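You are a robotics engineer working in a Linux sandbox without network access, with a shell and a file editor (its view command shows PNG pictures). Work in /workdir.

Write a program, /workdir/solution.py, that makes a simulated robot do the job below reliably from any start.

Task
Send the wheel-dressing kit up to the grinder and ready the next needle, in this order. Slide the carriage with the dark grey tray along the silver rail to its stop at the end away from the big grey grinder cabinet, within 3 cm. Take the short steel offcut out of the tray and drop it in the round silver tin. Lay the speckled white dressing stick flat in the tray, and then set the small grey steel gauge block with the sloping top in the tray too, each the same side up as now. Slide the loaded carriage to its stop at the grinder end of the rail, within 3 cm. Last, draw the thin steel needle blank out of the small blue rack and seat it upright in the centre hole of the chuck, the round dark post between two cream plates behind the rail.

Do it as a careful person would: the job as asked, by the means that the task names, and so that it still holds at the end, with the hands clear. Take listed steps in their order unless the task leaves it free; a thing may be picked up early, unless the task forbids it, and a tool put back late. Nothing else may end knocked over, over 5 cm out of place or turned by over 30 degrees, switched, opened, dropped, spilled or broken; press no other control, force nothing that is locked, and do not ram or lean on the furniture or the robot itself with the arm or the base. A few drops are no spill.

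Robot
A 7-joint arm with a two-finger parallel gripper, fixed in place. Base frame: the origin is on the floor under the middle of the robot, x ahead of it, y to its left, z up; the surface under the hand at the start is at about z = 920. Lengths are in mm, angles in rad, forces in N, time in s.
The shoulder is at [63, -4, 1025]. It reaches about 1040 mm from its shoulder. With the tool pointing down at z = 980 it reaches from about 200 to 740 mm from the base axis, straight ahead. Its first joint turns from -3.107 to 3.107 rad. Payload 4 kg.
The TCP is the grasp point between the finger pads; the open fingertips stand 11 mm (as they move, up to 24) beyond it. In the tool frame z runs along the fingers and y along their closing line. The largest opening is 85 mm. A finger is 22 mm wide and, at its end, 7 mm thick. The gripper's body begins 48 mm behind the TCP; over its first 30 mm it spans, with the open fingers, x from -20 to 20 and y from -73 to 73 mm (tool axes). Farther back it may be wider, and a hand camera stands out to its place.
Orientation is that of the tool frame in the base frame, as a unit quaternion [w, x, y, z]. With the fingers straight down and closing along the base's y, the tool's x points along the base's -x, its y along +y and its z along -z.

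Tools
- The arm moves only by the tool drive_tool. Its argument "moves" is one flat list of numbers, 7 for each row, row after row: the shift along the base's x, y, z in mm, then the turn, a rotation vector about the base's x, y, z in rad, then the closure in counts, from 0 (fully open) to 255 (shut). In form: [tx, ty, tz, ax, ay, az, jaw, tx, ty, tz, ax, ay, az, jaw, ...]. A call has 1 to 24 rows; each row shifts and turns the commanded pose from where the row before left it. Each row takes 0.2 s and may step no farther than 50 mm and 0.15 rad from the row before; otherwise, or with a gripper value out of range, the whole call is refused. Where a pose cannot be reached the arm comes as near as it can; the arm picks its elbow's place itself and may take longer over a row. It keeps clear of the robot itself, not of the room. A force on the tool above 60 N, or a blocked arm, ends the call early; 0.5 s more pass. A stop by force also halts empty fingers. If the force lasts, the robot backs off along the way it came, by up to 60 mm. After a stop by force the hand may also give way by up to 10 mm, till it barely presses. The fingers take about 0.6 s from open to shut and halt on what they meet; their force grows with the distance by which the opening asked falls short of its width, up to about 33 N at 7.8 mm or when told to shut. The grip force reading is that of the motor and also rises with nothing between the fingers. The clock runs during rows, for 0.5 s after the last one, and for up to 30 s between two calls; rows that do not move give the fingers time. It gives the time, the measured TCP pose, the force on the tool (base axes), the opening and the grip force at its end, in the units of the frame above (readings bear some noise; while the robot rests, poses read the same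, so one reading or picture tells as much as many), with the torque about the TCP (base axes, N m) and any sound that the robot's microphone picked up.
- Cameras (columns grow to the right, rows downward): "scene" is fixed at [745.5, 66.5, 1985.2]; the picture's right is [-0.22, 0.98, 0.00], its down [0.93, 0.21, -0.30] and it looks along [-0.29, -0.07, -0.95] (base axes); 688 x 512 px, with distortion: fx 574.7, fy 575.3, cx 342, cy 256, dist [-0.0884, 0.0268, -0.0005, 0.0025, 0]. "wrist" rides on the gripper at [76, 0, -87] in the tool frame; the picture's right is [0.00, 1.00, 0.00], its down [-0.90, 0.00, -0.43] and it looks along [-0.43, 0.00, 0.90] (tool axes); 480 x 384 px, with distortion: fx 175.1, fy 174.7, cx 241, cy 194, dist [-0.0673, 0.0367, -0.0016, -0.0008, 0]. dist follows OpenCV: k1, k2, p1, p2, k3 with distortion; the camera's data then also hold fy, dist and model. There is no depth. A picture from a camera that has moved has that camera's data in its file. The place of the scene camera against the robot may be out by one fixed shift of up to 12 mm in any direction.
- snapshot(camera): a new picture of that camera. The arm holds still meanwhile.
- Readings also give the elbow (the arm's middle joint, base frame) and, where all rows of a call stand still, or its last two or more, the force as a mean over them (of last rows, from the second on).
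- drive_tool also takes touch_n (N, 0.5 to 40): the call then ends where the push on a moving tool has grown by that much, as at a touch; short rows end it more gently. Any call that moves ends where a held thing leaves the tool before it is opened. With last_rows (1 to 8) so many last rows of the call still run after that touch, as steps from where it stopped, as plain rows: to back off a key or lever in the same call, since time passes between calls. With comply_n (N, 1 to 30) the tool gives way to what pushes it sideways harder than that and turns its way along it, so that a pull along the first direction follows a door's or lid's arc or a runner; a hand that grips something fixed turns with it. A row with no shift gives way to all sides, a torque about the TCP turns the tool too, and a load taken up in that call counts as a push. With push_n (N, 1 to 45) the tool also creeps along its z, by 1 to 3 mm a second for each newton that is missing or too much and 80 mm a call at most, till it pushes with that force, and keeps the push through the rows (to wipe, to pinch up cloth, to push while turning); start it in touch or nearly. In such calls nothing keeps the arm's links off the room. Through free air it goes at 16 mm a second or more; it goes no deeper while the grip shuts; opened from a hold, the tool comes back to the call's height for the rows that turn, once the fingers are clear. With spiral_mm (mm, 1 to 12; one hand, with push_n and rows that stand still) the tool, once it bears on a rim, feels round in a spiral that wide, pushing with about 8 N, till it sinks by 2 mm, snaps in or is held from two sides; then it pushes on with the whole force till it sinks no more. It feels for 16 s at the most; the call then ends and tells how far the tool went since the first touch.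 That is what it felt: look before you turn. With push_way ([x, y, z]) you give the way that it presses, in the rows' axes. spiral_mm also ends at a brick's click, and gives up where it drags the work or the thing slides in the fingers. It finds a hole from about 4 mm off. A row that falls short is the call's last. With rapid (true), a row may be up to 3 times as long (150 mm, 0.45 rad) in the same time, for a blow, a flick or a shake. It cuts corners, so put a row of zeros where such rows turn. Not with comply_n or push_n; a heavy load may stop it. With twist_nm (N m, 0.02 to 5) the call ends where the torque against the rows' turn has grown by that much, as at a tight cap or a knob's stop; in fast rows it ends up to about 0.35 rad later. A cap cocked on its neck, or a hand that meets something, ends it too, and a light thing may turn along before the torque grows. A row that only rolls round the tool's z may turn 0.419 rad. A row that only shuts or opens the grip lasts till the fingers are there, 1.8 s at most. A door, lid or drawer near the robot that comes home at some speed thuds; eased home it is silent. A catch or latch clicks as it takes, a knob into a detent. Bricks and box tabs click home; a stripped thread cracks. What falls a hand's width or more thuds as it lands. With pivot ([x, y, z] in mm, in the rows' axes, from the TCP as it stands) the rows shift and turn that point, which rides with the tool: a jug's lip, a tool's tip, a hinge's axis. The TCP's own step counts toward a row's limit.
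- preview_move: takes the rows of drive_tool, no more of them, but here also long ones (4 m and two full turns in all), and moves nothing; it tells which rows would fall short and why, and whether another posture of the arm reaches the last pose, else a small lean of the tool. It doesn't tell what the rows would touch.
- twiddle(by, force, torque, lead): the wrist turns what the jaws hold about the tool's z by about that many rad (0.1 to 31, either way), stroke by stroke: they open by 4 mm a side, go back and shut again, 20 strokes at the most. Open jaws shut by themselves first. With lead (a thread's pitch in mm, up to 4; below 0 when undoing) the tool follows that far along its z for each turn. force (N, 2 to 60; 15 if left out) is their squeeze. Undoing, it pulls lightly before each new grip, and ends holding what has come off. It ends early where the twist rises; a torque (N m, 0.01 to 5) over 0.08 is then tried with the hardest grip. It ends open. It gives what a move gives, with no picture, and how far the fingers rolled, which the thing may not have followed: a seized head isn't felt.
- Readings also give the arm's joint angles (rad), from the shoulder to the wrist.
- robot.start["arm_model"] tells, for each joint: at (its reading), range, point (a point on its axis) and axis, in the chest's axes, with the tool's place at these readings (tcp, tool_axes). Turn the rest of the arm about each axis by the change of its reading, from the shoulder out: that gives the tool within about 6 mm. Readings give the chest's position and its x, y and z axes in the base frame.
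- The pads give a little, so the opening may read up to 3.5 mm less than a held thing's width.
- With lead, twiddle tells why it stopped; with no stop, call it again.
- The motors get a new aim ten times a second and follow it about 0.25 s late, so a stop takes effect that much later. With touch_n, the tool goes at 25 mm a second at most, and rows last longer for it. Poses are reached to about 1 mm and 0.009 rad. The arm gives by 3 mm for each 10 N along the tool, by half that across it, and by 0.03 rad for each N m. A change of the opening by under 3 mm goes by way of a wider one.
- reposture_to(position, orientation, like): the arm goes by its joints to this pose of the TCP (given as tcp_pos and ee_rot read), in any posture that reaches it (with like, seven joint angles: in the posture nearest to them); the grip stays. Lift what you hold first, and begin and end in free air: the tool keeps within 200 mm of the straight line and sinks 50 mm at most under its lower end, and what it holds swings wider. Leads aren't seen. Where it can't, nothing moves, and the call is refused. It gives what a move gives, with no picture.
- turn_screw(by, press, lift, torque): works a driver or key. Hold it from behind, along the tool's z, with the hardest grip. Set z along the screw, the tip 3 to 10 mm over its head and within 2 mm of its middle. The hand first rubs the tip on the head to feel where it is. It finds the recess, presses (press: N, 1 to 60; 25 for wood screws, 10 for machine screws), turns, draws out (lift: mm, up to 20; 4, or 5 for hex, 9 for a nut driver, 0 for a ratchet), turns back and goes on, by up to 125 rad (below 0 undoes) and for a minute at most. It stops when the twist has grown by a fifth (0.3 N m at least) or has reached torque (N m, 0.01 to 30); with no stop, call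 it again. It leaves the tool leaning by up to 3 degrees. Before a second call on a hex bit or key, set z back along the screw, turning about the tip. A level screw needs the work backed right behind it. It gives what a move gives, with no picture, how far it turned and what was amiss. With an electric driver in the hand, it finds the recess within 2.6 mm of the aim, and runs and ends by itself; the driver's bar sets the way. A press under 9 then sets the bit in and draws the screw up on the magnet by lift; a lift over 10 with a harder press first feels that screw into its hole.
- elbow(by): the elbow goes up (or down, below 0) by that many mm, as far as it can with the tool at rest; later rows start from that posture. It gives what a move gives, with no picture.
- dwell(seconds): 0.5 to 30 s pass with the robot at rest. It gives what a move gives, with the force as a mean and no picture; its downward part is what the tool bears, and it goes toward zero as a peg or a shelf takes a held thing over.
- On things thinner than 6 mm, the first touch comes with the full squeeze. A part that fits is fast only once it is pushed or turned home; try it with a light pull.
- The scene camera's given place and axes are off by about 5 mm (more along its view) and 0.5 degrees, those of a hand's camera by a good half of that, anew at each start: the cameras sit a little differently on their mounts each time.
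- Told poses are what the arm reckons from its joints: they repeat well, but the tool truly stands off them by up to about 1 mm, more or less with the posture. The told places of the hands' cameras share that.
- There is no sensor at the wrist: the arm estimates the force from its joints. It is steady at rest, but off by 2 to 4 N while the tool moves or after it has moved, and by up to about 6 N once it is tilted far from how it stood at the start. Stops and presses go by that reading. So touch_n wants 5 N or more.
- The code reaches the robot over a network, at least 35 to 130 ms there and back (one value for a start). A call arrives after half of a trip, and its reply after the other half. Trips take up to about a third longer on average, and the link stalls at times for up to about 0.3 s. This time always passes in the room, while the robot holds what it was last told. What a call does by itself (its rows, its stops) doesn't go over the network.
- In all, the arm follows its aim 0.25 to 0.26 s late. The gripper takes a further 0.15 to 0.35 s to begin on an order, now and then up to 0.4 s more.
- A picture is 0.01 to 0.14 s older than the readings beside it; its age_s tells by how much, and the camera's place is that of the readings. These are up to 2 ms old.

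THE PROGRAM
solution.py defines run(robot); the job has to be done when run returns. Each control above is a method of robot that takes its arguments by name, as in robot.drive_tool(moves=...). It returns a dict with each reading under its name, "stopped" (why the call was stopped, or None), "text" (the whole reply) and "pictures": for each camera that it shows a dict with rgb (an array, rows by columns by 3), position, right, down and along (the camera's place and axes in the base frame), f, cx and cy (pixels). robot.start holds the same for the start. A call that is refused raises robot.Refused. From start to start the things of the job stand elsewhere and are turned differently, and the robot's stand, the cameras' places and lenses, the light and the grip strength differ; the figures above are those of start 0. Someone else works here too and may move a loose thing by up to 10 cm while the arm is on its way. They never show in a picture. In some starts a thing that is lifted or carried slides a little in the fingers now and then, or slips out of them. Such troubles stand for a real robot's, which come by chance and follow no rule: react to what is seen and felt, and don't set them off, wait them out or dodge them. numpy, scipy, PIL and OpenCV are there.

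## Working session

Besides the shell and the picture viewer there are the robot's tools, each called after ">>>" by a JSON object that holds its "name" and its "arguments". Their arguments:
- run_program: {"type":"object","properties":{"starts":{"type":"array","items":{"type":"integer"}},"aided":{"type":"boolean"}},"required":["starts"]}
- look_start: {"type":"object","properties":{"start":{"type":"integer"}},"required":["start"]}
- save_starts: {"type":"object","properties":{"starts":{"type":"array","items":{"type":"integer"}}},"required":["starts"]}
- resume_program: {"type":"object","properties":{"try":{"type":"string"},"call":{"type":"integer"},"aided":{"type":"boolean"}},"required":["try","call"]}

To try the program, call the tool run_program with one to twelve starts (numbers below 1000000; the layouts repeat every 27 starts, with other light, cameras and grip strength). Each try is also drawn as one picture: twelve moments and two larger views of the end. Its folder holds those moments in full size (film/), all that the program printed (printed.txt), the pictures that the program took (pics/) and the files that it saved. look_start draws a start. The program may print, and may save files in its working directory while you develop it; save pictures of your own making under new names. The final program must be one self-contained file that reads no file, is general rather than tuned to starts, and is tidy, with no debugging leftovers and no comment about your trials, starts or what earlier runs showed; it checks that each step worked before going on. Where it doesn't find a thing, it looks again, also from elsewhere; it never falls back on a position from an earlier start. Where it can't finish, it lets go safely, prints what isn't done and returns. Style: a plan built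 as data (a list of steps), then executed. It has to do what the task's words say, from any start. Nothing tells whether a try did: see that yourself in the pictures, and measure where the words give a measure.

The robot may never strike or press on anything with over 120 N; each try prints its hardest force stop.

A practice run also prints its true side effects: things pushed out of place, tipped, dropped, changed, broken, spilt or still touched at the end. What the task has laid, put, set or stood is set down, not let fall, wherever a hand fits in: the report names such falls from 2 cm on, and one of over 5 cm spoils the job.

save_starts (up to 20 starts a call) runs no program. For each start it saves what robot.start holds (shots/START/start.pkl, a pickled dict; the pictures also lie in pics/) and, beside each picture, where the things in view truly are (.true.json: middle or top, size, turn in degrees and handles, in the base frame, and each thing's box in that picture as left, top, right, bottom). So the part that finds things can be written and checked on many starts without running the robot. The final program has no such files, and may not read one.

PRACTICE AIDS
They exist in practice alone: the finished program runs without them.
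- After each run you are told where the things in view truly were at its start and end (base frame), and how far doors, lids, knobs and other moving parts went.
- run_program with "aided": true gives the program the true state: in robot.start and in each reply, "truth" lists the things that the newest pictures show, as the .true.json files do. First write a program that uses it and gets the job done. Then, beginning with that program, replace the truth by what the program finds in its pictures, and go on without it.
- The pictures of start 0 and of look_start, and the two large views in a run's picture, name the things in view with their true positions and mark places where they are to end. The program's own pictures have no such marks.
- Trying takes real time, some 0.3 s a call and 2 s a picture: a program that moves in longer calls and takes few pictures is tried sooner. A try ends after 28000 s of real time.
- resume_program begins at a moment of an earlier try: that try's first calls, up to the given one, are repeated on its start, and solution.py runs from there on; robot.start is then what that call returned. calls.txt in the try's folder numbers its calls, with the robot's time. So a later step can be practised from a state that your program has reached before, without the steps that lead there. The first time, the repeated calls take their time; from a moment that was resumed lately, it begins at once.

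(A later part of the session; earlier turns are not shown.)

```bash
cd /workdir && cat src/40_arm.py src/50_job.py
```

```text
# ---------------------------------------------------------------- the arm

class Arm:
    """Moves, grip and pictures, on top of the robot's controls."""

    def __init__(self, robot):
        self.robot = robot
        self.reading = start = robot.start
        self.jaw = 0
        self.held = None
        self.mount = None
        joints = np.array(start["arm_model"]["point"], float)
        self.shoulder = np.array(start["chest position"]) + at_level(joints[0], joints[1][2])
        self.upper = np.linalg.norm(joints[3] - joints[1])
        self.fore = np.linalg.norm(joints[5] - joints[3])
        self.hand = np.linalg.norm(start["arm_model"]["tcp"] - joints[5])
        self.eye = self.rot.T @ (np.array(start["pictures"]["wrist"]["position"]) - self.pos)

    @property
    def pos(self):
        return np.array(self.reading["tcp_pos"], float)

    @property
    def rot(self):
        return Rotation.from_quat(np.roll(self.reading["ee_rot"], -1)).as_matrix()

    @property
    def width(self):
        return float(self.reading["width"])

    def bearing(self, pos):
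        return np.arctan2(pos[1] - self.shoulder[1], pos[0] - self.shoulder[0])

    def posture(self, pos, rot):
        """The joint angles that give this pose with the elbow up, or None if it is too far or near."""
        wrist = pos - self.hand * rot[:, 2] - self.shoulder
        out = np.hypot(wrist[0], wrist[1])
        cosine = (wrist @ wrist - self.upper ** 2 - self.fore ** 2) / (2 * self.upper * self.fore)
        if abs(cosine) > 1 or out < 90:
            return None
        bend = np.arccos(cosine)
        lift = np.arctan2(out, wrist[2]) - np.arctan2(self.fore * np.sin(bend), self.upper + self.fore * cosine)
        swivel = np.arctan2(wrist[1], wrist[0])
        side = heading(swivel + np.pi / 2)
        forearm = turn(side * (lift + bend)) @ UP
        hinge = unit(np.cross(forearm, rot[:, 2]))
        twist = np.arctan2(np.cross(hinge, side) @ forearm, hinge @ side)
        roll = np.arctan2(rot[:, 0] @ hinge, -rot[:, 1] @ hinge)
        return np.array([swivel, lift, 0.0, bend, twist, np.arccos(forearm @ rot[:, 2]), roll])

    def reaches(self, pos, rot):
        q = self.posture(pos, rot)
        return q is not None and 0.3 < q[3] < 2.45 and q[5] < 1.97 and abs(q[6]) < 2.85

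    def leaned(self, pos, rot):
        """`rot`, with the fingers swung outwards as far as it takes to reach `pos`."""
        axis = heading(self.bearing(pos) - np.pi / 2)
        for lean in np.arange(0, 0.9, 0.04):
            if self.reaches(pos, turn(axis * lean) @ rot):
                return turn(axis * lean) @ rot
        return rot

    def attitude(self, pos, rot):
        """The tool's lean (two numbers) and roll, as seen along the arm."""
        local = turn(-UP * self.bearing(pos)) @ rot @ tool_rot(0).T
        lean = np.cross(UP, local[:, 2]) / np.sinc(np.arccos(min(local[2, 2], 1.0)) / np.pi)
        rest = turn(-lean) @ local
        return np.array([lean[0], lean[1], np.arctan2(rest[1, 0], rest[0, 0])])

    def line(self, start, end, step=40.0):
        """Poses a row apart on a straight line; the wrist rolls the way that its joint allows."""
        first, last = self.attitude(*start), self.attitude(*end)
        count = max(1, int(np.ceil(np.linalg.norm(end[0] - start[0]) / step)))
        while True:
            poses = []
            for part in np.linspace(0, 1, count + 1):
                pos = start[0] + part * (end[0] - start[0])
                lean_x, lean_y, roll = first + part * (last - first)
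                poses.append((pos, turn(UP * self.bearing(pos)) @ turn([lean_x, lean_y, 0]) @ tool_rot(roll)))
            if all(np.linalg.norm(rotvec(b[1] @ a[1].T)) < 0.145 for a, b in zip(poses, poses[1:])):
                return poses
            count += 1 + count // 8

    def path(self, waypoints, step):
        return [pose for start, end in zip(waypoints, waypoints[1:]) for pose in self.line(start, end, step)]

    def drive(self, steps, **options):
        """Run rows (shift and turn); True if something stopped them."""
        for first in range(0, len(steps), 24):
            moves = [float(value) for step in steps[first:first + 24] for value in (*step, self.jaw)]
            self.reading = self.robot.drive_tool(moves=moves, **options)
            self.check_hold()
            if self.reading["stopped"]:
                return True
        return False

    def check_hold(self):
        if self.held and self.width < self.held.width * 0.72:
            name, self.held = self.held.shape.name, None
            raise Setback(f"the {name} slipped out of the fingers")

    def follow(self, *waypoints, step=40.0):
        """Go through the poses on straight lines."""
        steps, start = [], (self.pos, self.rot)
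        for end in waypoints:
            poses = self.line(start, end, step)
            steps += [np.r_[b[0] - a[0], rotvec(b[1] @ a[1].T)] for a, b in zip(poses, poses[1:])]
            steps.append(np.zeros(6))
            start = end
        if self.drive(steps) or np.linalg.norm(self.pos - start[0]) > 8:
            raise Setback("the arm did not get where it was sent")

    def shift(self, delta, step=25.0, touch=None):
        """Move without turning; with `touch`, end at a touch. True if it ended early."""
        count = max(1, int(np.ceil(np.linalg.norm(delta) / step)))
        options = {"touch_n": touch} if touch else {}
        return self.drive([np.r_[np.asarray(delta) / count, 0, 0, 0]] * count, **options)

    def lower(self, z, step=5.0, touch=8.0):
        """Go down to the height z; True if something is in the way, felt twice."""
        while self.shift(UP * (z - self.pos[2]), step, touch):
            height = self.pos[2]
            if height < z + 0.5:
                break
            if self.shift(UP * max(z - height, -6.0), 1.0, touch) and height - self.pos[2] < 2:
                return True
        return self.pos[2] > z + 1.5

    def open_to(self, width):
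        self.held = None
        self.jaw = round(float(np.interp(width, [0, 1, 18, 42, 64.8, WIDE_OPEN], [255, 248, 200, 130, 60, 0])))
        if abs(self.width - width) > 1:
            self.drive([np.zeros(6)] * 3)

    def shut(self):
        self.jaw = 255
        self.drive([np.zeros(6)] * 4)

    def unwind(self, pos, rot):
        """Go by the joints to this pose, with the elbow up."""
        self.reading = self.robot.reposture_to(
            position=pos.tolist(), orientation=np.roll(Rotation.from_matrix(rot).as_quat(), 1).tolist(),
            like=self.posture(pos, rot).tolist())

    def raise_elbow(self):
        wrist = self.pos - self.hand * self.rot[:, 2]
        aside = (np.array(self.reading["elbow"]) - self.shoulder) @ heading(self.bearing(wrist) + np.pi / 2)
        if abs(aside) > 75:
            self.reading = self.robot.elbow(by=100)
            self.check_hold()

    def scene_view(self):
        return View(self.robot.snapshot(camera="scene")["pictures"]["scene"])

    def hand_view(self):
        """A picture from the hand, with the gripper masked out."""
        view = View(self.robot.snapshot(camera="wrist")["pictures"]["wrist"], self.mount)
        for box in hand_boxes(self.width)[0]:
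            view.hide(self.pos + lattice(*[spread(*span, 15) for span in box]) @ self.rot.T)
        return view


# ---------------------------------------------------------------- looking, moving and gripping

BENCH_ZONE = Zone((BENCH_EDGE - 7, -55), (-640, 520), BENCH)
RAIL_ZONE = Zone((-45, 35), RAIL_ENDS, RAIL_TOP)
CARDS_ZONE = Zone((-290, -90), (370, 580), BENCH)
STATIONS = (-270, 90, 380)
HOVER = 45.0
RELEASE = 7.0
NEEDLE_PITCH = 0.45
RODS = (OFFCUT, NEEDLE)

# A thing in the hand: the gripped width, and the tool's pose in the thing's frame.
Hold = namedtuple("Hold", "shape width pos rot")
Grasp = namedtuple("Grasp", "pos rot opening hold")


class Job:
    """What is known of the bench, and the skills that the steps are made of."""

    def __init__(self, robot):
        self.arm = Arm(robot)
        self.rail = None
        self.scene_rail = None
        self.tray = None
        self.things = {}
        self.taken = {}
        self.bore = None
        self.tip = None
        self.grip = None

    # -- obstacles and travel

    def tray_frame(self):
        return Frame(self.rail.to_base([TRAY_X, self.tray, TRAY_FLOOR]), self.rail.yaw)

    def tray_zone(self):
        x, y = TRAY_INNER
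        return Zone((TRAY_X - x, TRAY_X + x), (self.tray - y, self.tray + y), TRAY_FLOOR)

    def tray_walls(self):
        (x, y), (far_x, far_y), frame = TRAY_INNER, TRAY_OUTER, self.tray_frame()
        return [Column(frame, xs, ys, TRAY_RIM) for side in (-1, 1) for xs, ys in
                (((side * x, side * far_x), (-far_y, far_y)), ((-far_x, far_x), (side * y, side * far_y)))]

    def move_tray(self, place):
        """Note the tray's new place; its load rides along."""
        for thing in self.things.values():
            if thing.origin[2] > TRAY_FLOOR - 1:
                thing.origin = thing.origin + self.rail.axes[:, 1] * (place - self.tray)
        self.tray = place

    def obstacles(self, floor=BENCH, without=None):
        """Everything that stands higher than `floor`."""
        columns = [Column(self.rail, *part) for part in (
            ((-57, -31), (-450, 330), BENCH + 27),      # cable chain
            ((-33, 33), RAIL_ENDS, RAIL_TOP),           # rail
            ((-42, 42), (310, 460), BENCH + 62),        # end block and motor
            ((53, 138), (-66, 66), PLATE_TOP),          # chuck and plates
            ((56, 200), (90, 330), BENCH + 110),        # index wheel
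            ((58, 185), (-285, -95), BENCH + 290),      # stack of pallets
            ((0, 400), (455, 900), BENCH + 400),        # housing
            ((-400, 400), (-1200, -680), BENCH + 900))]  # grinder
        if self.tray is not None:
            x, y = TRAY_OUTER
            columns += self.tray_walls() + [Column(self.tray_frame(), (-x, x), (-y, y), TRAY_FLOOR)]
        for shape, thing in self.things.items():
            if shape is not without:
                columns += thing.columns()
        return [column for column in columns if column.top > floor + 1]

    def room(self, poses, enough):
        """How far the hand and its load keep from everything on the way through the poses, up to `enough`."""
        arm, hold, columns = self.arm, self.arm.held, self.obstacles()
        body = hand_points(arm.width)
        if hold:
            body = np.vstack([body, (Thing(hold.shape, np.zeros(3), 0).points() - hold.pos) @ hold.rot])
        return min(clearance(pos + body @ rot.T, columns, enough) for pos, rot in arm.path(poses, 18))

    def clear_way(self, poses, margin):
        return all(self.arm.reaches(*pose) for pose in self.arm.path(poses, 18)) and self.room(poses, margin) >= margin

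    def travel(self, pos, rot, height=TRAVEL_Z):
        """Go to a pose: straight if that is short and clear, else up, across and down, around tall things."""
        arm = self.arm
        step = 25.0 if arm.held else 40.0
        if np.linalg.norm((pos - arm.pos)[:2]) < 130 and self.clear_way([(arm.pos, arm.rot), (pos, rot)], 14):
            return arm.follow((pos, rot), step=step)

        def raised(place, attitude, farthest=np.inf):
            x, y, z = self.rail.to_local(place)
            place = self.rail.to_base([min(x, farthest), y, max(z, height)])
            return place, arm.leaned(place, attitude)

        up, over = raised(arm.pos, arm.rot), raised(pos, rot)
        leave, enter = raised(arm.pos, arm.rot, -110), raised(pos, rot, -110)
        ways = [up, over], [up, enter, over], [up, leave, over], [up, leave, enter, over]
        way = max(ways, key=lambda poses: self.room(poses, 30) - len(poses))
        arm.follow(*(way if arm.pos[2] < height - 3 else way[1:]), step=step)
        arm.raise_elbow()
        if pos[2] < height or np.linalg.norm(pos - arm.pos) > 3:
            arm.follow((pos, rot), step=step)

    def carry(self, pos, rot):
        """Bring the held thing over a place, as low as the way allows and squarely across the tray's side."""
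        arm, rail = self.arm, self.rail
        ends = [(arm.pos, arm.rot), (pos, rot)]
        outer, inner = sorted(ends, key=lambda pose: rail.to_local(pose[0])[0])
        ways = [ends]
        if rail.to_local(outer[0])[0] < -60 < rail.to_local(inner[0])[0]:
            gates = [rail.to_base([-105, rail.to_local(inner[0])[1] + y, 0]) for y in (0, 60, -60, 120)]
            ways = [[ends[0], (gate, inner[1]), ends[1]] for gate in gates] + ways
        for z in spread(TRAY_RIM + 19 + arm.held.pos[2], TRAVEL_Z, 12):
            for way in ways:
                poses = [(at_level(p, z), r) for p, r in way]
                if RACK in self.things and self.clear_way(poses, 14):
                    return arm.follow(*poses, step=25)
        self.travel(at_level(pos, TRAY_RIM + 19 + arm.held.pos[2]), rot)

    def back_off(self):
        """After a setback: loosen an idle grip and rise."""
        arm = self.arm
        if not arm.held and arm.jaw == 255:
            arm.open_to(arm.width + 10)
        if arm.pos[2] < TRAVEL_Z - HOVER:
            arm.shift(UP * HOVER)

    def put_back(self):
        """Return the held thing to where it was taken."""
        arm = self.arm
        pos, rot = self.taken[arm.held.shape]
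        self.travel(pos + UP * HOVER, rot)
        arm.lower(pos[2], 2.0)
        arm.open_to(arm.width + RELEASE)
        arm.shift(UP * 2 * HOVER, 15)

    # -- looking

    def corrected(self, view):
        """The fixed camera's picture, its place corrected by what the hand's camera saw of the rail."""
        view.pos = self.rail.to_base(self.scene_rail.to_local(view.pos))
        view.axes = self.rail.axes @ self.scene_rail.axes.T @ view.axes
        return view

    def look_down(self, point, z=TRAVEL_Z, rot=None):
        """Bring the hand's camera over a point and take a picture."""
        arm = self.arm
        if rot is None:
            roll = np.clip(arm.attitude(arm.pos, arm.rot)[2], -1.2, 1.2)
            rot = tool_rot(arm.bearing(point) + roll, 0.12)
        for _ in range(3):
            pos = at_level(point - rot @ arm.eye, z)
            rot = arm.leaned(pos, rot)
        if z < TRAVEL_Z and clearance(pos + hand_points(arm.width) @ rot.T, self.obstacles()) < 16:
            return self.look_down(point, z + 15, rot)
        self.travel(pos, rot)
        return arm.hand_view()

    def station_view(self, y):
        return self.look_down(self.rail.to_base([-130, y, 0]), BENCH + 245, tool_rot(self.rail.yaw + np.pi / 2, 0.2))

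    def chuck_views(self):
        for x, y in ((10, 90), (-50, 50), (35, 130)):
            yield self.look_down(self.rail.to_base([x, y, 0]), BENCH + 240, tool_rot(self.rail.yaw + 2.0, 0.2))

    def find(self, view, zone, shape, doubt=0.0, blind=0):
        if shape in RODS:
            return find_rod(view, self.rail, zone, shape, self.obstacles(zone.floor, shape), 0.38 - doubt / 2)
        return find_thing(view, self.rail, zone, shape, 0.55 - doubt, blind)

    def still_there(self, view, thing, blind=1):
        seen = self.find(view, zone_around(self.rail, thing.origin, 12), thing.shape, 0.2, blind)
        return seen is not None and thing.agrees(seen)

    def spot(self, view):
        """The things that a picture shows on the bench."""
        found = {}
        for shape in (RACK, TIN, STICK, BLOCK, CARDS):
            if shape not in self.taken:
                thing = self.find(view, CARDS_ZONE if shape is CARDS else BENCH_ZONE, shape)
                if thing:
                    found[shape] = thing
                    view.hide(thing.points(30, 1))
        return found

    def search(self, view, shape, doubt=0.0):
        """Look for a thing on the bench, in the tray and on the rail; note what else is on the bench."""
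        found = self.spot(view)
        if view.pos[2] < BENCH + 450:
            self.things.update(found)
        if shape in found:
            return found[shape]
        for other in self.things.values():
            if other.shape is not shape and other.shape in self.taken:
                view.hide(other.points(30, 1))
        zones = [self.tray_zone() if shape is OFFCUT else BENCH_ZONE]
        if shape in self.taken:
            zones = [self.tray_zone(), BENCH_ZONE, RAIL_ZONE]
        things = [self.find(view, zone, shape, doubt) for zone in zones]
        return max(filter(None, things), key=lambda thing: thing.score, default=None)

    def guesses(self, shape):
        """Places where a thing may be, the likeliest first."""
        if shape in self.things:
            yield self.things[shape].origin
        if shape not in RODS:
            thing = self.search(self.corrected(self.arm.scene_view()), shape, 0.1)
            if thing:
                yield thing.origin
        here = self.rail.to_local(self.arm.pos)[1]
        for y in sorted(range(-420, 421, 140), key=lambda y: abs(y - here - 60)):
            view = self.look_down(self.rail.to_base([-130, y, 0]), rot=tool_rot(self.rail.yaw + np.pi / 2, 0.2))
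            thing = self.search(view, shape, 0.1)
            if thing:
                yield thing.origin

    def locate(self, shape):
        """Find a thing and measure it from straight above."""
        for guess in self.guesses(shape):
            for aside in ([0, 0, 0], [-45, 25, 0], [35, -35, 0], [0, 0, 0]):
                view = self.look_down(guess + aside, BENCH + 130 if shape is OFFCUT else TRAVEL_Z)
                thing = self.search(view, shape)
                if thing:
                    self.things[shape], guess = thing, thing.origin
                    if np.linalg.norm((guess - view.pos)[:2]) < 70:
                        return thing
        self.things.pop(shape, None)
        raise Setback(f"the {shape.name} is nowhere to be seen")

    def locate_tray(self, way):
        """Measure where the tray is, from above the end that is pushed to send it that way."""
        rot = tool_rot(self.rail.yaw + way * np.pi / 2)
        for x in (-45, -15, -75):
            view = self.look_down(self.rail.to_base([x, self.tray - way * 80, 0]), rot=rot)
            expected, seen = self.tray, find_tray(view, self.rail)
            if seen is not None and abs(seen - expected) < 30:
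                return self.move_tray(seen)
            if seen is None:
                seen = find_tray(self.corrected(self.arm.scene_view()), self.rail)
            if seen is not None:
                self.move_tray(seen)
        raise Setback("the tray cannot be made out")

    # -- gripping and setting down

    def grasp_options(self, thing):
        """Ways to take a thing, as (cost, yaw, gripped width, offset, pitch, cant, opening)."""
        shape = thing.shape
        ways = [(0, shape.width, shape.length)] + [(np.pi / 2, shape.length, shape.width)] * (shape.length < 65)
        parts, pitches, cants = np.linspace(-0.24, 0.24, 7), np.linspace(-0.6, 0.6, 9), np.linspace(-0.24, 0.24, 5)
        if shape is NEEDLE:
            parts, pitches = np.linspace(-0.35, -0.15, 5), np.linspace(-0.65, -0.35, 3)
        for (yaw, width, length), flip, part, pitch, cant, spare in product(
                ways, (0, np.pi), parts, pitches, [0] if shape in RODS else cants, (18, 10)):
            roll = wrap(thing.yaw + yaw + flip - self.arm.bearing(thing.origin))
            cost = (3 * yaw + 12 * abs(part - parts.mean()) + 5 * abs(pitch - pitches.mean()) + 30 * abs(cant)
                    + (18 - spare) / 5 + 0.2 * abs(roll))
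            yield cost, yaw + flip, width, part * length, pitch, cant, width + spare

    def plan_grasp(self, thing):
        """The plainest grasp that the arm reaches and that keeps the hand clear of the rest."""
        others = nearby(thing.origin, self.obstacles(thing.origin[2], thing.shape))
        best, lowest = None, np.inf
        for cost, yaw, width, offset, pitch, cant, opening in sorted(self.grasp_options(thing)):
            if cost >= lowest:
                break
            rot, tip = tool_rot(yaw, pitch, cant), finger_reach(width)
            rise = 2.5 + FINGER_HALF * abs(np.sin(pitch)) + (opening / 2 + FINGER_THICK) * abs(np.sin(cant))
            pad = heading(yaw) * offset + UP * (rise - 7 * rot[2, 2])
            pos, rot = thing.to_base(pad - (tip - 7) * rot[:, 2]), thing.axes @ rot
            if not (self.arm.reaches(pos, rot) and self.arm.reaches(pos + UP * HOVER, rot)):
                continue
            hand = pos + hand_points(opening) @ rot.T
            gap = clearance(hand, others, 14)
            cost += (14 - gap) ** 2 / 8
            if gap > 1 and cost < lowest and clearance(hand, thing.columns(), 2) > 1:
                level = tool_rot(yaw, pitch)
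                hold = Hold(thing.shape, width, pad - (tip - 7) * level[:, 2], level)
                best, lowest = Grasp(pos, rot, opening, hold), cost
        if best is None:
            raise Setback(f"the hand does not fit around the {thing.shape.name}")
        return best

    def pick(self, shape):
        """Find a thing, look once more from just above it, and take it."""
        arm, thing, before = self.arm, self.locate(shape), None
        for _ in range(4):
            grasp = self.plan_grasp(thing)
            arm.open_to(grasp.opening)
            self.travel(grasp.pos + UP * HOVER, grasp.rot)
            if self.still_there(arm.hand_view(), thing) or (before and thing.agrees(before)):
                break
            before, thing = thing, self.locate(shape)
        else:
            raise Setback(f"the {shape.name} does not stay put")
        if shape in RODS:
            growth = (finger_reach(grasp.hold.width) - finger_reach(grasp.opening)) * -grasp.rot[2, 2]
            contact = grasp.pos[2] - 2.5 - growth
            arm.lower(contact + 8) or arm.lower(contact - 8, 1.0, 6)
            if abs(arm.pos[2] - contact) > 3.5:
                raise Setback(f"the fingers did not come down beside the {shape.name}")
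            arm.shift(UP * (max(growth, 0) + (0.6 if shape is OFFCUT else 0)))
        elif arm.lower(grasp.pos[2]) and arm.pos[2] > grasp.pos[2] + 4:
            raise Setback(f"the fingers met something beside the {shape.name}")
        self.close_on(grasp.hold)
        arm.shift(UP * 20, 10)

    def close_on(self, hold):
        self.arm.shut()
        if not max(hold.width - 5, 0.4) < self.arm.width < hold.width + 3:
            raise Setback(f"the fingers did not close on the {hold.shape.name}")
        self.arm.held = hold._replace(width=self.arm.width)
        self.things.pop(hold.shape, None)
        self.taken[hold.shape] = self.arm.pos, self.arm.rot

    def plan_place(self, wish):
        """A place in the tray for the held thing, near `wish`, with room for it and for the hand."""
        hold, tray = self.arm.held, self.tray_frame()
        others = nearby(tray.origin, self.obstacles(TRAY_FLOOR))
        hand = hand_points(hold.width + RELEASE)
        spots = product(np.arange(-27, 28, 3), np.arange(-90, 91, 6), np.arange(4) * np.pi / 2)
        best, lowest = None, np.inf
        for cost, x, y, yaw in sorted((np.hypot(x - wish[0], y - wish[1]) / 20, x, y, yaw) for x, y, yaw in spots):
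            if cost >= lowest:
                break
            thing = Thing(hold.shape, tray.to_base([x, y, 0]), tray.yaw + yaw)
            pos, rot = thing.to_base(hold.pos), thing.axes @ hold.rot
            room = min(self.margin_in_tray(thing), clearance(thing.points(), others, 14))
            cost += (14 - room) ** 2 / 10 + 0.1 * np.linalg.norm(
                self.arm.attitude(pos, rot) - self.arm.attitude(self.arm.pos, self.arm.rot))
            if room < 3 or cost >= lowest or not all(self.arm.reaches(pos + UP * z, rot) for z in (0, HOVER)):
                continue
            gap = clearance(pos + hand @ rot.T, others, 8)
            cost += (8 - gap) ** 2 / 8
            if gap > 1 and cost < lowest:
                best, lowest = thing, cost
        if best is None:
            raise Setback(f"there is no room in the tray for the {hold.shape.name}")
        return best

    def margin_in_tray(self, thing):
        return (TRAY_INNER - abs(self.tray_frame().to_local(thing.points())[:, :2])).min()

    def set_down(self, thing):
        """Lower the held thing until it bears at that place, and let go."""
        arm, hold = self.arm, self.arm.held
        pos, rot = thing.to_base(hold.pos), thing.axes @ hold.rot
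        self.carry(pos, rot)
        arm.lower(pos[2] + 10) or arm.lower(pos[2] - 6, 1.5, 7)
        self.things[thing.shape] = thing
        arm.open_to(arm.width + RELEASE)
        arm.shift(UP * HOVER, 15)
```

```bash
cd /workdir && cat src/60_steps.py; cat dev_log.py build.py lg.sh
```

```text
# ---------------------------------------------------------------- the steps

def survey(job):
    """Calibrate the hand's camera, then find the machine and the loose things."""
    arm = job.arm
    arm.open_to(WIDE_OPEN)
    rail = None
    for y in (np.clip(arm.pos[1], -110, 250), 260, -110):
        pos = np.array([380.0, y, BENCH + 270])
        arm.shift(pos - arm.pos, 40)
        arm.unwind(pos, tool_rot(np.pi / 2))
        if arm.mount is None:
            arm.mount = calibrate_mount(arm.hand_view(), arm.pos, arm.rot)
        overview = arm.scene_view()
        band = find_rail(overview)
        rail = band and find_chuck(overview, band)
        if rail and arm.mount is not None:
            break
    else:
        raise Setback("the rail and the chuck cannot be made out")
    job.rail = job.scene_rail = rail
    views = [job.station_view(y) for y in STATIONS]
    rail = refine_rail(views, rail)
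    if rail is None:
        raise Setback("the rail cannot be made out from near")
    bores = (find_bore(view, rail.to_base([CHUCK_X, 0, CHUCK_TOP]), 35) for view in job.chuck_views())
    job.bore = next((bore for bore in bores if bore is not None), None)
    if job.bore is None:
        raise Setback("the chuck cannot be made out from near")
    job.rail = Frame(rail.to_base([0, rail.to_local(job.bore)[1], 0]), rail.yaw)
    overview = job.corrected(overview)
    trays = [tray for tray in (find_tray(view, job.rail) for view in views[:2] + [overview]) if tray is not None]
    if not trays:
        raise Setback("the tray cannot be made out")
    job.tray = np.median(trays)
    sightings = sorted((thing for view in views for thing in job.spot(view).values()), key=lambda thing: thing.score)
    job.things = {**job.spot(overview), **{thing.shape: thing for thing in sightings}}


def surveyed(job):
    return job.rail is not None and job.tray is not None


def slide_carriage(job, way):
    """Push the tray's end with the shut fingers until the carriage is felt to stop."""
    arm, rail = job.arm, job.rail
    job.locate_tray(way)
    ahead = rail.axes[:, 1] * way
    behind = TRAY_OUTER[1] + FINGER_HALF
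    start = rail.to_base([TRAY_X - 33, job.tray - way * (behind + 14), TRAY_RIM - 13 + finger_reach(0)])
    arm.shut()
    job.travel(start + UP * 25, tool_rot(rail.yaw + way * np.pi / 2))
    if arm.lower(start[2]):
        raise Setback("the fingers met something behind the tray")

    def room():
        return way * (STOPS[way] - rail.to_local(arm.pos)[1]) - behind

    arm.shift(ahead * max(room() - 12, 1), 45, touch=22)
    for _ in range(6):
        before = arm.pos
        if arm.shift(ahead * 45, 2, touch=18) and (arm.pos - before) @ ahead < 3:
            break
        if room() > 60:
            arm.shift(ahead * (room() - 12), 45, touch=22)
    job.move_tray(STOPS[way] - way * room())
    arm.shift(-ahead * 12)
    arm.shift(UP * HOVER)


def carriage_at_stop(job, way):
    job.locate_tray(way)
    return abs(job.tray - STOPS[way]) < 22


def kit_at_stop(job, way):
    if not carriage_at_stop(job, way):
        return False
    unseen = [job.things[STICK], job.things[BLOCK]]
    for x, y in ((-30, 60), (10, 20), (-70, 20), (-20, -20)):
        view = job.look_down(job.tray_frame().to_base([x, y, 0]), rot=tool_rot(job.rail.yaw + 0.9, 0.2))
        unseen = [thing for thing in unseen if not job.still_there(view, thing)]
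        if not unseen:
            return True
    return False


def scrap_offcut(job):
    arm = job.arm
    tin = job.locate(TIN)
    if not arm.held:
        if OFFCUT in job.taken and offcut_in_tin(job):
            return
        job.things.setdefault(OFFCUT, Thing(OFFCUT, job.tray_frame().origin, 0))
        job.pick(OFFCUT)
    for _ in range(4):
        pos = tin.origin + UP * (finger_reach(0) + 14)
        rots = [tool_rot(arm.bearing(pos) + roll) for roll in np.linspace(-2.6, 2.6, 21)]
        hand, others = hand_points(18), job.obstacles(without=TIN)
        rot = max(rots, key=lambda r: clearance(pos + hand @ r.T, others, 25) - np.linalg.norm(rotvec(r @ arm.rot.T)))
        job.carry(pos, rot)
        if job.still_there(arm.hand_view(), tin, 2):
            break
        tin = job.locate(TIN)
    else:
        raise Setback("the tin does not stay put")
    if arm.lower(pos[2], touch=6) and arm.pos[2] > pos[2] + 22:
        raise Setback("the hand met the tin")
    arm.open_to(arm.width + RELEASE)
    arm.shift(UP * 65, 20)


def offcut_in_tin(job):
    floor = job.things[TIN].origin + UP * 4.5
    for aside in ([0, 0, 0], [-40, 0, 0], [20, 35, 0], [20, -35, 0]):
        view = job.look_down(floor + aside, BENCH + 165)
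        rod = find_rod(view, job.rail, zone_around(job.rail, floor, 34), OFFCUT, [], 0.38)
        if rod and np.linalg.norm(rod.origin - floor) < 34:
            return True
    return False


def load_tray(job, shape, wish):
    if not job.arm.held:
        job.pick(shape)
    job.set_down(job.plan_place(wish))


def lies_in_tray(job, shape, _wish=None):
    thing = job.locate(shape)
    return thing.origin[2] > TRAY_FLOOR - 1 and job.margin_in_tray(thing) > 2


def locate_needle(job):
    """The needle in the rack: the mouth of its hole, its own place there and its way up; or None."""
    for side in (55, -55):
        rack = job.locate(RACK)
        rot = tool_rot(job.arm.bearing(rack.origin) + 1.5)
        views = [job.look_down(rack.origin + [x, side, 0], TRAVEL_Z - 10, rot) for x in (-75, 75)]
        *needle, score = find_upright(views, rack.to_base(lattice(RACK_HOLES, [0], [RACK.height])))
        if score > 0.27:
            return needle
    return None


def draw_needle(job, mouth, place, axis):
    """Take the needle with a leaning hand, so that the camera sees its lower end, and draw it out."""
    arm = job.arm
    rot = tool_rot(arm.bearing(mouth) + 2.7, NEEDLE_PITCH)
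    rolls = (tool_rot(arm.bearing(mouth) + roll, NEEDLE_PITCH) for roll in np.arange(2.7, 0, -0.3))
    rot = next((rot for rot in rolls if arm.reaches(place + UP * 33, rot)), rot)
    across = rot[:, 1]
    axis = unit(axis - across * (axis @ across))
    place = place - across * ((place - mouth) @ across)
    job.grip = np.array([0.0, 0.0, 5.0])
    pos = place + axis * 33 - rot @ job.grip
    arm.open_to(30)
    job.travel(pos + UP * 80, rot)
    if not job.still_there(arm.hand_view(), job.things[RACK]):
        raise Setback("the rack has moved")
    if arm.lower(pos[2] + 8):
        raise Setback("the fingers met something at the rack")
    arm.follow((pos, rot), step=8)
    job.close_on(Hold(NEEDLE, NEEDLE.width, np.array([-16.0, 0, 0]), tool_rot(0, NEEDLE_PITCH - np.pi / 2)))
    job.tip = arm.rot.T @ (place - axis * RACK_DEPTH - arm.pos)
    arm.shift(axis * (RACK_DEPTH + 10), 8)


def take_needle(job):
    """Get the needle into the hand: from the rack, or from where it has fallen."""
    standing = locate_needle(job)
    if standing:
        return draw_needle(job, *standing)
    if NEEDLE not in job.taken:
        raise Setback("no needle is to be seen in the rack")
    job.pick(NEEDLE)
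    hold = job.arm.held
    pad = hold.pos + hold.rot @ [-FINGER_HALF, 0, finger_reach(0)]
    job.tip, job.grip = ([[NEEDLE.length / 2, 0, NEEDLE.face], [pad[0], 0, NEEDLE.face]] - hold.pos + UP * 2) @ hold.rot


def hang_needle(job, target):
    """A pose in which the held needle hangs plumb; `target` tells where its end goes for a tool's attitude."""
    arm, (out, _, down) = job.arm, job.tip - job.grip
    for roll in np.arange(2.7, 1.1, -0.25):
        rot = tool_rot(arm.bearing(job.bore) + roll, np.arctan2(out, down))
        pos = target(rot) - rot @ job.tip
        if arm.reaches(pos, rot) and arm.reaches(pos - UP * 60, rot):
            return pos, rot
    raise Setback("the arm cannot hold the needle plumb there")


def sight_tip(job):
    """Measure where the held needle ends, with the bright rail behind it."""
    arm, known, backdrop = job.arm, job.tip, job.rail.to_base([5, 20, RAIL_TOP])
    for slid in (0, 20, 45, -12):
        job.tip = known + unit(known - job.grip) * slid
        pos, rot = hang_needle(job, lambda r: extend_to(backdrop, backdrop + r @ (job.tip - arm.eye), CHUCK_TOP + 20))
        job.travel(pos, rot, pos[2])
        view, tip = arm.hand_view(), arm.pos + arm.rot @ job.tip
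        seen = find_tip(view, job.rail, tip)
        if seen is not None:
            seen = view.at_height(seen, tip[2])
            if np.linalg.norm(seen - tip) > 3:
                sight = seen - view.pos
                seen = view.pos + sight * np.linalg.norm((tip - view.pos)[:2]) / np.linalg.norm(sight[:2])
            job.tip = arm.rot.T @ (seen - arm.pos)
            return
    job.tip = known
    raise Setback("the end of the needle cannot be made out")


def aim_needle(job):
    """Bring the needle's end just over the chuck's hole."""
    arm = job.arm
    for aside in ([0, 0, 20], [0, 14, 20], [8, -8, 35]):
        arm.follow(hang_needle(job, lambda _: job.bore + aside), step=20)
        bore = find_bore(arm.hand_view(), job.bore, 10)
        if bore is not None:
            break
    else:
        raise Setback("the chuck's hole cannot be made out")
    job.bore = bore
    for _ in range(3):
        miss = bore + UP * 8 - (arm.pos + arm.rot @ job.tip)
        if np.linalg.norm(miss * [1, 1, 0.2]) < 0.4:
            break
        arm.shift(miss, 4)


def insert_needle(job):
    """Lower the needle into the hole; where it meets the chuck's face, that tells its length better."""
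    arm = job.arm
    for number in range(8):
        if number % 2 == 0:
            sight_tip(job)
        aim_needle(job)
        if not arm.shift(-UP * 16, 1.0, touch=6):
            arm.lower(arm.pos[2] - 40, 2.0, 7)
        tip = arm.pos + arm.rot @ job.tip
        if tip[2] < CHUCK_TOP - 28:
            return
        job.tip = arm.rot.T @ (extend_to(arm.pos + arm.rot @ arm.eye, tip, CHUCK_TOP) - arm.pos)
        arm.shift(UP * (CHUCK_TOP + 20 - min(tip[2], CHUCK_TOP)), 6)
    raise Setback("the needle does not go into the chuck")


def seat_needle(job):
    arm = job.arm
    if not arm.held:
        if NEEDLE in job.taken and needle_seated(job):
            return
        take_needle(job)
    try:
        insert_needle(job)
        arm.held = None
    finally:
        if not arm.held:
            arm.open_to(25)
            arm.shift(UP * 75 - heading(arm.bearing(arm.pos)) * 35, 15)


def needle_seated(job):
    return any(find_upright([view], [job.bore])[3] > 0.35 for view in job.chuck_views())


def withdraw(job):
    pos = at_level(job.rail.to_base([-200, 0, 0]), BENCH + 240)
    job.travel(pos, job.arm.rot)


def hands_clear(job):
    return job.arm.held is None and job.arm.pos[2] > TRAVEL_Z


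# ---------------------------------------------------------------- the plan

Step = namedtuple("Step", "text act check args", defaults=[()])

PLAN = [
    Step("look over the bench", survey, surveyed),
    Step("slide the carriage to its stop away from the grinder", slide_carriage, carriage_at_stop, (AWAY,)),
    Step("drop the offcut in the tin", scrap_offcut, offcut_in_tin),
    Step("lay the dressing stick in the tray", load_tray, lies_in_tray, (STICK, (-21, 24))),
    Step("set the gauge block in the tray", load_tray, lies_in_tray, (BLOCK, (18, -66))),
    Step("slide the carriage to its stop at the grinder", slide_carriage, carriage_at_stop, (TO_GRINDER,)),
    Step("seat the needle in the chuck", seat_needle, needle_seated),
    Step("take the hand away", withdraw, hands_clear),
]
ATTEMPTS = 5


def attempt(job, step):
    for number in range(ATTEMPTS):
        try:
            if number:
                job.back_off()
            step.act(job, *step.args)
            if step.check(job, *step.args):
                return True
            print(f"{step.text}: the check failed")
        except (Setback, job.arm.robot.Refused) as trouble:
            print(f"{step.text}: {trouble}")
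    return False


def give_up(job):
    try:
        if job.arm.held:
            job.put_back()
        if job.rail:
            withdraw(job)
    except (Setback, job.arm.robot.Refused) as trouble:
        print(f"While letting go: {trouble}")


def run(robot):
    job = Job(robot)
    for number, step in enumerate(PLAN):
        if not attempt(job, step):
            give_up(job)
            print("Not done: " + "; ".join(left.text for left in PLAN[number:]))
            return
        print(f"Done: {step.text}")
import pickle as _pk, time as _tm, traceback as _tb
np.set_printoptions(precision=2, suppress=True, linewidth=200)
_T = {}; _L = []; _J = []
_NAMES = {RACK:'blue needle rack',TIN:'scrap tin',STICK:'white dressing stick',BLOCK:'angle gauge block',OFFCUT:'steel offcut',CARDS:'banded card pack',NEEDLE:'needle blank'}
_print = print
def _log(*a): _L.append(' '.join(str(x) for x in a))
def print(*a):
    _log('##', *a)
    if not str(a[0]).startswith('Done'): _print(*a)
class _Spy:
    def __init__(s, r):
        s.r = r; s.start = r.start; s.Refused = r.Refused; s.n = 0; s.note(r.start)
    def note(s, out):
        for t in out.get('truth') or []: _T[t['name']] = t
    def __getattr__(s, name):
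        def call(**kw):
            out = getattr(s.r, name)(**kw); s.n += 1; s.note(out)
            if name == 'snapshot':
                j = _J[0]; pic = dict(out['pictures'][kw['camera']]); pic['rgb'] = cv2.imencode('.png', pic['rgb'])[1]
                _pk.dump(dict(pic=pic, cam=kw['camera'], mount=j.arm.mount, pos=j.arm.pos, rot=j.arm.rot, width=j.arm.width, T=dict(_T), rail=j.rail and (j.rail.origin, j.rail.yaw), tray=j.tray, held=j.arm.held and (j.arm.held.shape.name, *j.arm.held[1:4])), open('v%03d.pkl' % s.n, 'wb'))
                _log(s.n, 'snap', kw['camera'], *[(t['name'][-6:], t['centre'], t['yaw'], t['tilt']) for t in out.get('truth') or [] if j.arm.held and t['name'] == _NAMES[j.arm.held.shape]])
            elif 'tcp_pos' in out:
                m = np.reshape(kw.get('moves', [0] * 7), (-1, 7))
                _log(s.n, name[:5], len(m), m[:, :3].sum(0).round(1), int(m[-1, 6]), {k: v for k, v in kw.items() if k not in ('moves', 'like', 'position', 'orientation')} or '', 't', out['clock'], 'p', out['tcp_pos'], 'F', out['ft_force'], 'w', out['width'], 'q3', out['joint angles'][2], (out['stopped'] or '')[:60], *[l for l in out['text'].splitlines() if 'sound' in l or 'heard' in l])
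            return out
        return call
_init = Job.__init__
def _init2(s, r): _init(s, r); _J.append(s)
Job.__init__ = _init2
_find_thing = find_thing
def find_thing(view, rail, zone, shape, *a, **k):
    t = _find_thing(view, rail, zone, shape, *a, **k)
    if t or zone.xs[1] - zone.xs[0] < 30:
        tr = _T.get(_NAMES.get(shape))
        _log('    saw', shape.name, *([t.origin.round(1), round(np.degrees(t.yaw) % 180), round(float(t.score), 2), 'err', (t.origin - tr['centre'])[:2].round(1) if tr else ''] if t else ['NOTHING']))
    return t
_find_rod = find_rod
def find_rod(view, rail, zone, shape, *a, **k):
    t = _find_rod(view, rail, zone, shape, *a, **k)
    tr = _T.get(_NAMES.get(shape))
    if t or zone.xs[1] - zone.xs[0] < 70: _log('    saw', shape.name, *([t.origin.round(1), round(np.degrees(t.yaw) % 180), round(float(t.score), 2), 'err', (t.origin - tr['centre'])[:2].round(1) if tr else ''] if t else ['NOTHING']))
    return t
_cy = Job.carry
def _cy2(s, *a):
    _cy(s, *a)
    if _T and s.arm.held.shape is not OFFCUT: s.arm.hand_view()
Job.carry = _cy2
_pg = Job.plan_grasp
def _pg2(s, t):
    g = _pg(s, t); _log('    grasp', g.pos, 'z', g.rot[:, 2], 'y', g.rot[:, 1], g.opening, g.hold.pos, 'gap', round(clearance(g.pos + hand_points(g.opening) @ g.rot.T, s.obstacles(t.origin[2], t.shape)), 1)); return g
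Job.plan_grasp = _pg2
def _wrap(name):
    f = globals()[name]
    def g(*a, **k):
        r = f(*a, **k); _log('   ', name, r, 'tip', _J[0].tip); return r
    globals()[name] = g
for _n in 'find_tip find_bore find_upright sight_tip aim_needle find_tray'.split(): _wrap(_n)
_run = run
def run(robot):
    t = _tm.process_time(); w = _tm.time()
    try: _run(_Spy(robot))
    except Exception: print(_tb.format_exc())
    finally:
        j = _J[0]; _log('cpu', _tm.process_time() - t, 'wall', _tm.time() - w, 'rail', j.rail and (j.rail.to_base([CHUCK_X, 0, 0]), j.rail.yaw), j.tray, j.arm.mount)
        open('log.txt', 'w').write('\n'.join(_L) + '\n')
import glob,sys
s=''.join(open(f).read() for f in sorted(glob.glob('src/*.py'))).rstrip()+'\n'
open('lib.py','w').write(s)
for extra in sys.argv[1:]: s+='\n\n'+open(extra).read()
open('solution.py','w').write(s)
#!/bin/bash
# lg.sh run from to : log lines between two call numbers
awk -v a=$2 -v b=$3 '{ if ($1 ~ /^[0-9]+$/) n=$1; if (n>=a && n<=b) print }' runs/$1/log.txt | sed -E "s/ +/ /g; s/q3 -?[0-9.]+//; s/: the force on the tool.*by as much ?a?//; s/'touch_n': //; s/array//g; s/np.float64//g" | cut -c1-200
```

```bash
cd /workdir && sed -i 's/slide_carriage, carriage_at_stop, (TO_GRINDER,))/slide_carriage, kit_at_stop, (TO_GRINDER,))/' src/60_steps.py && python3 build.py dev_log.py && ls runs | tail -5; df -h . | tail -1
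```

```text
013_start9
014_start10
014_start2
014_start8
014_start9
/dev/vda        252G  2.2G   80G   3% /
```

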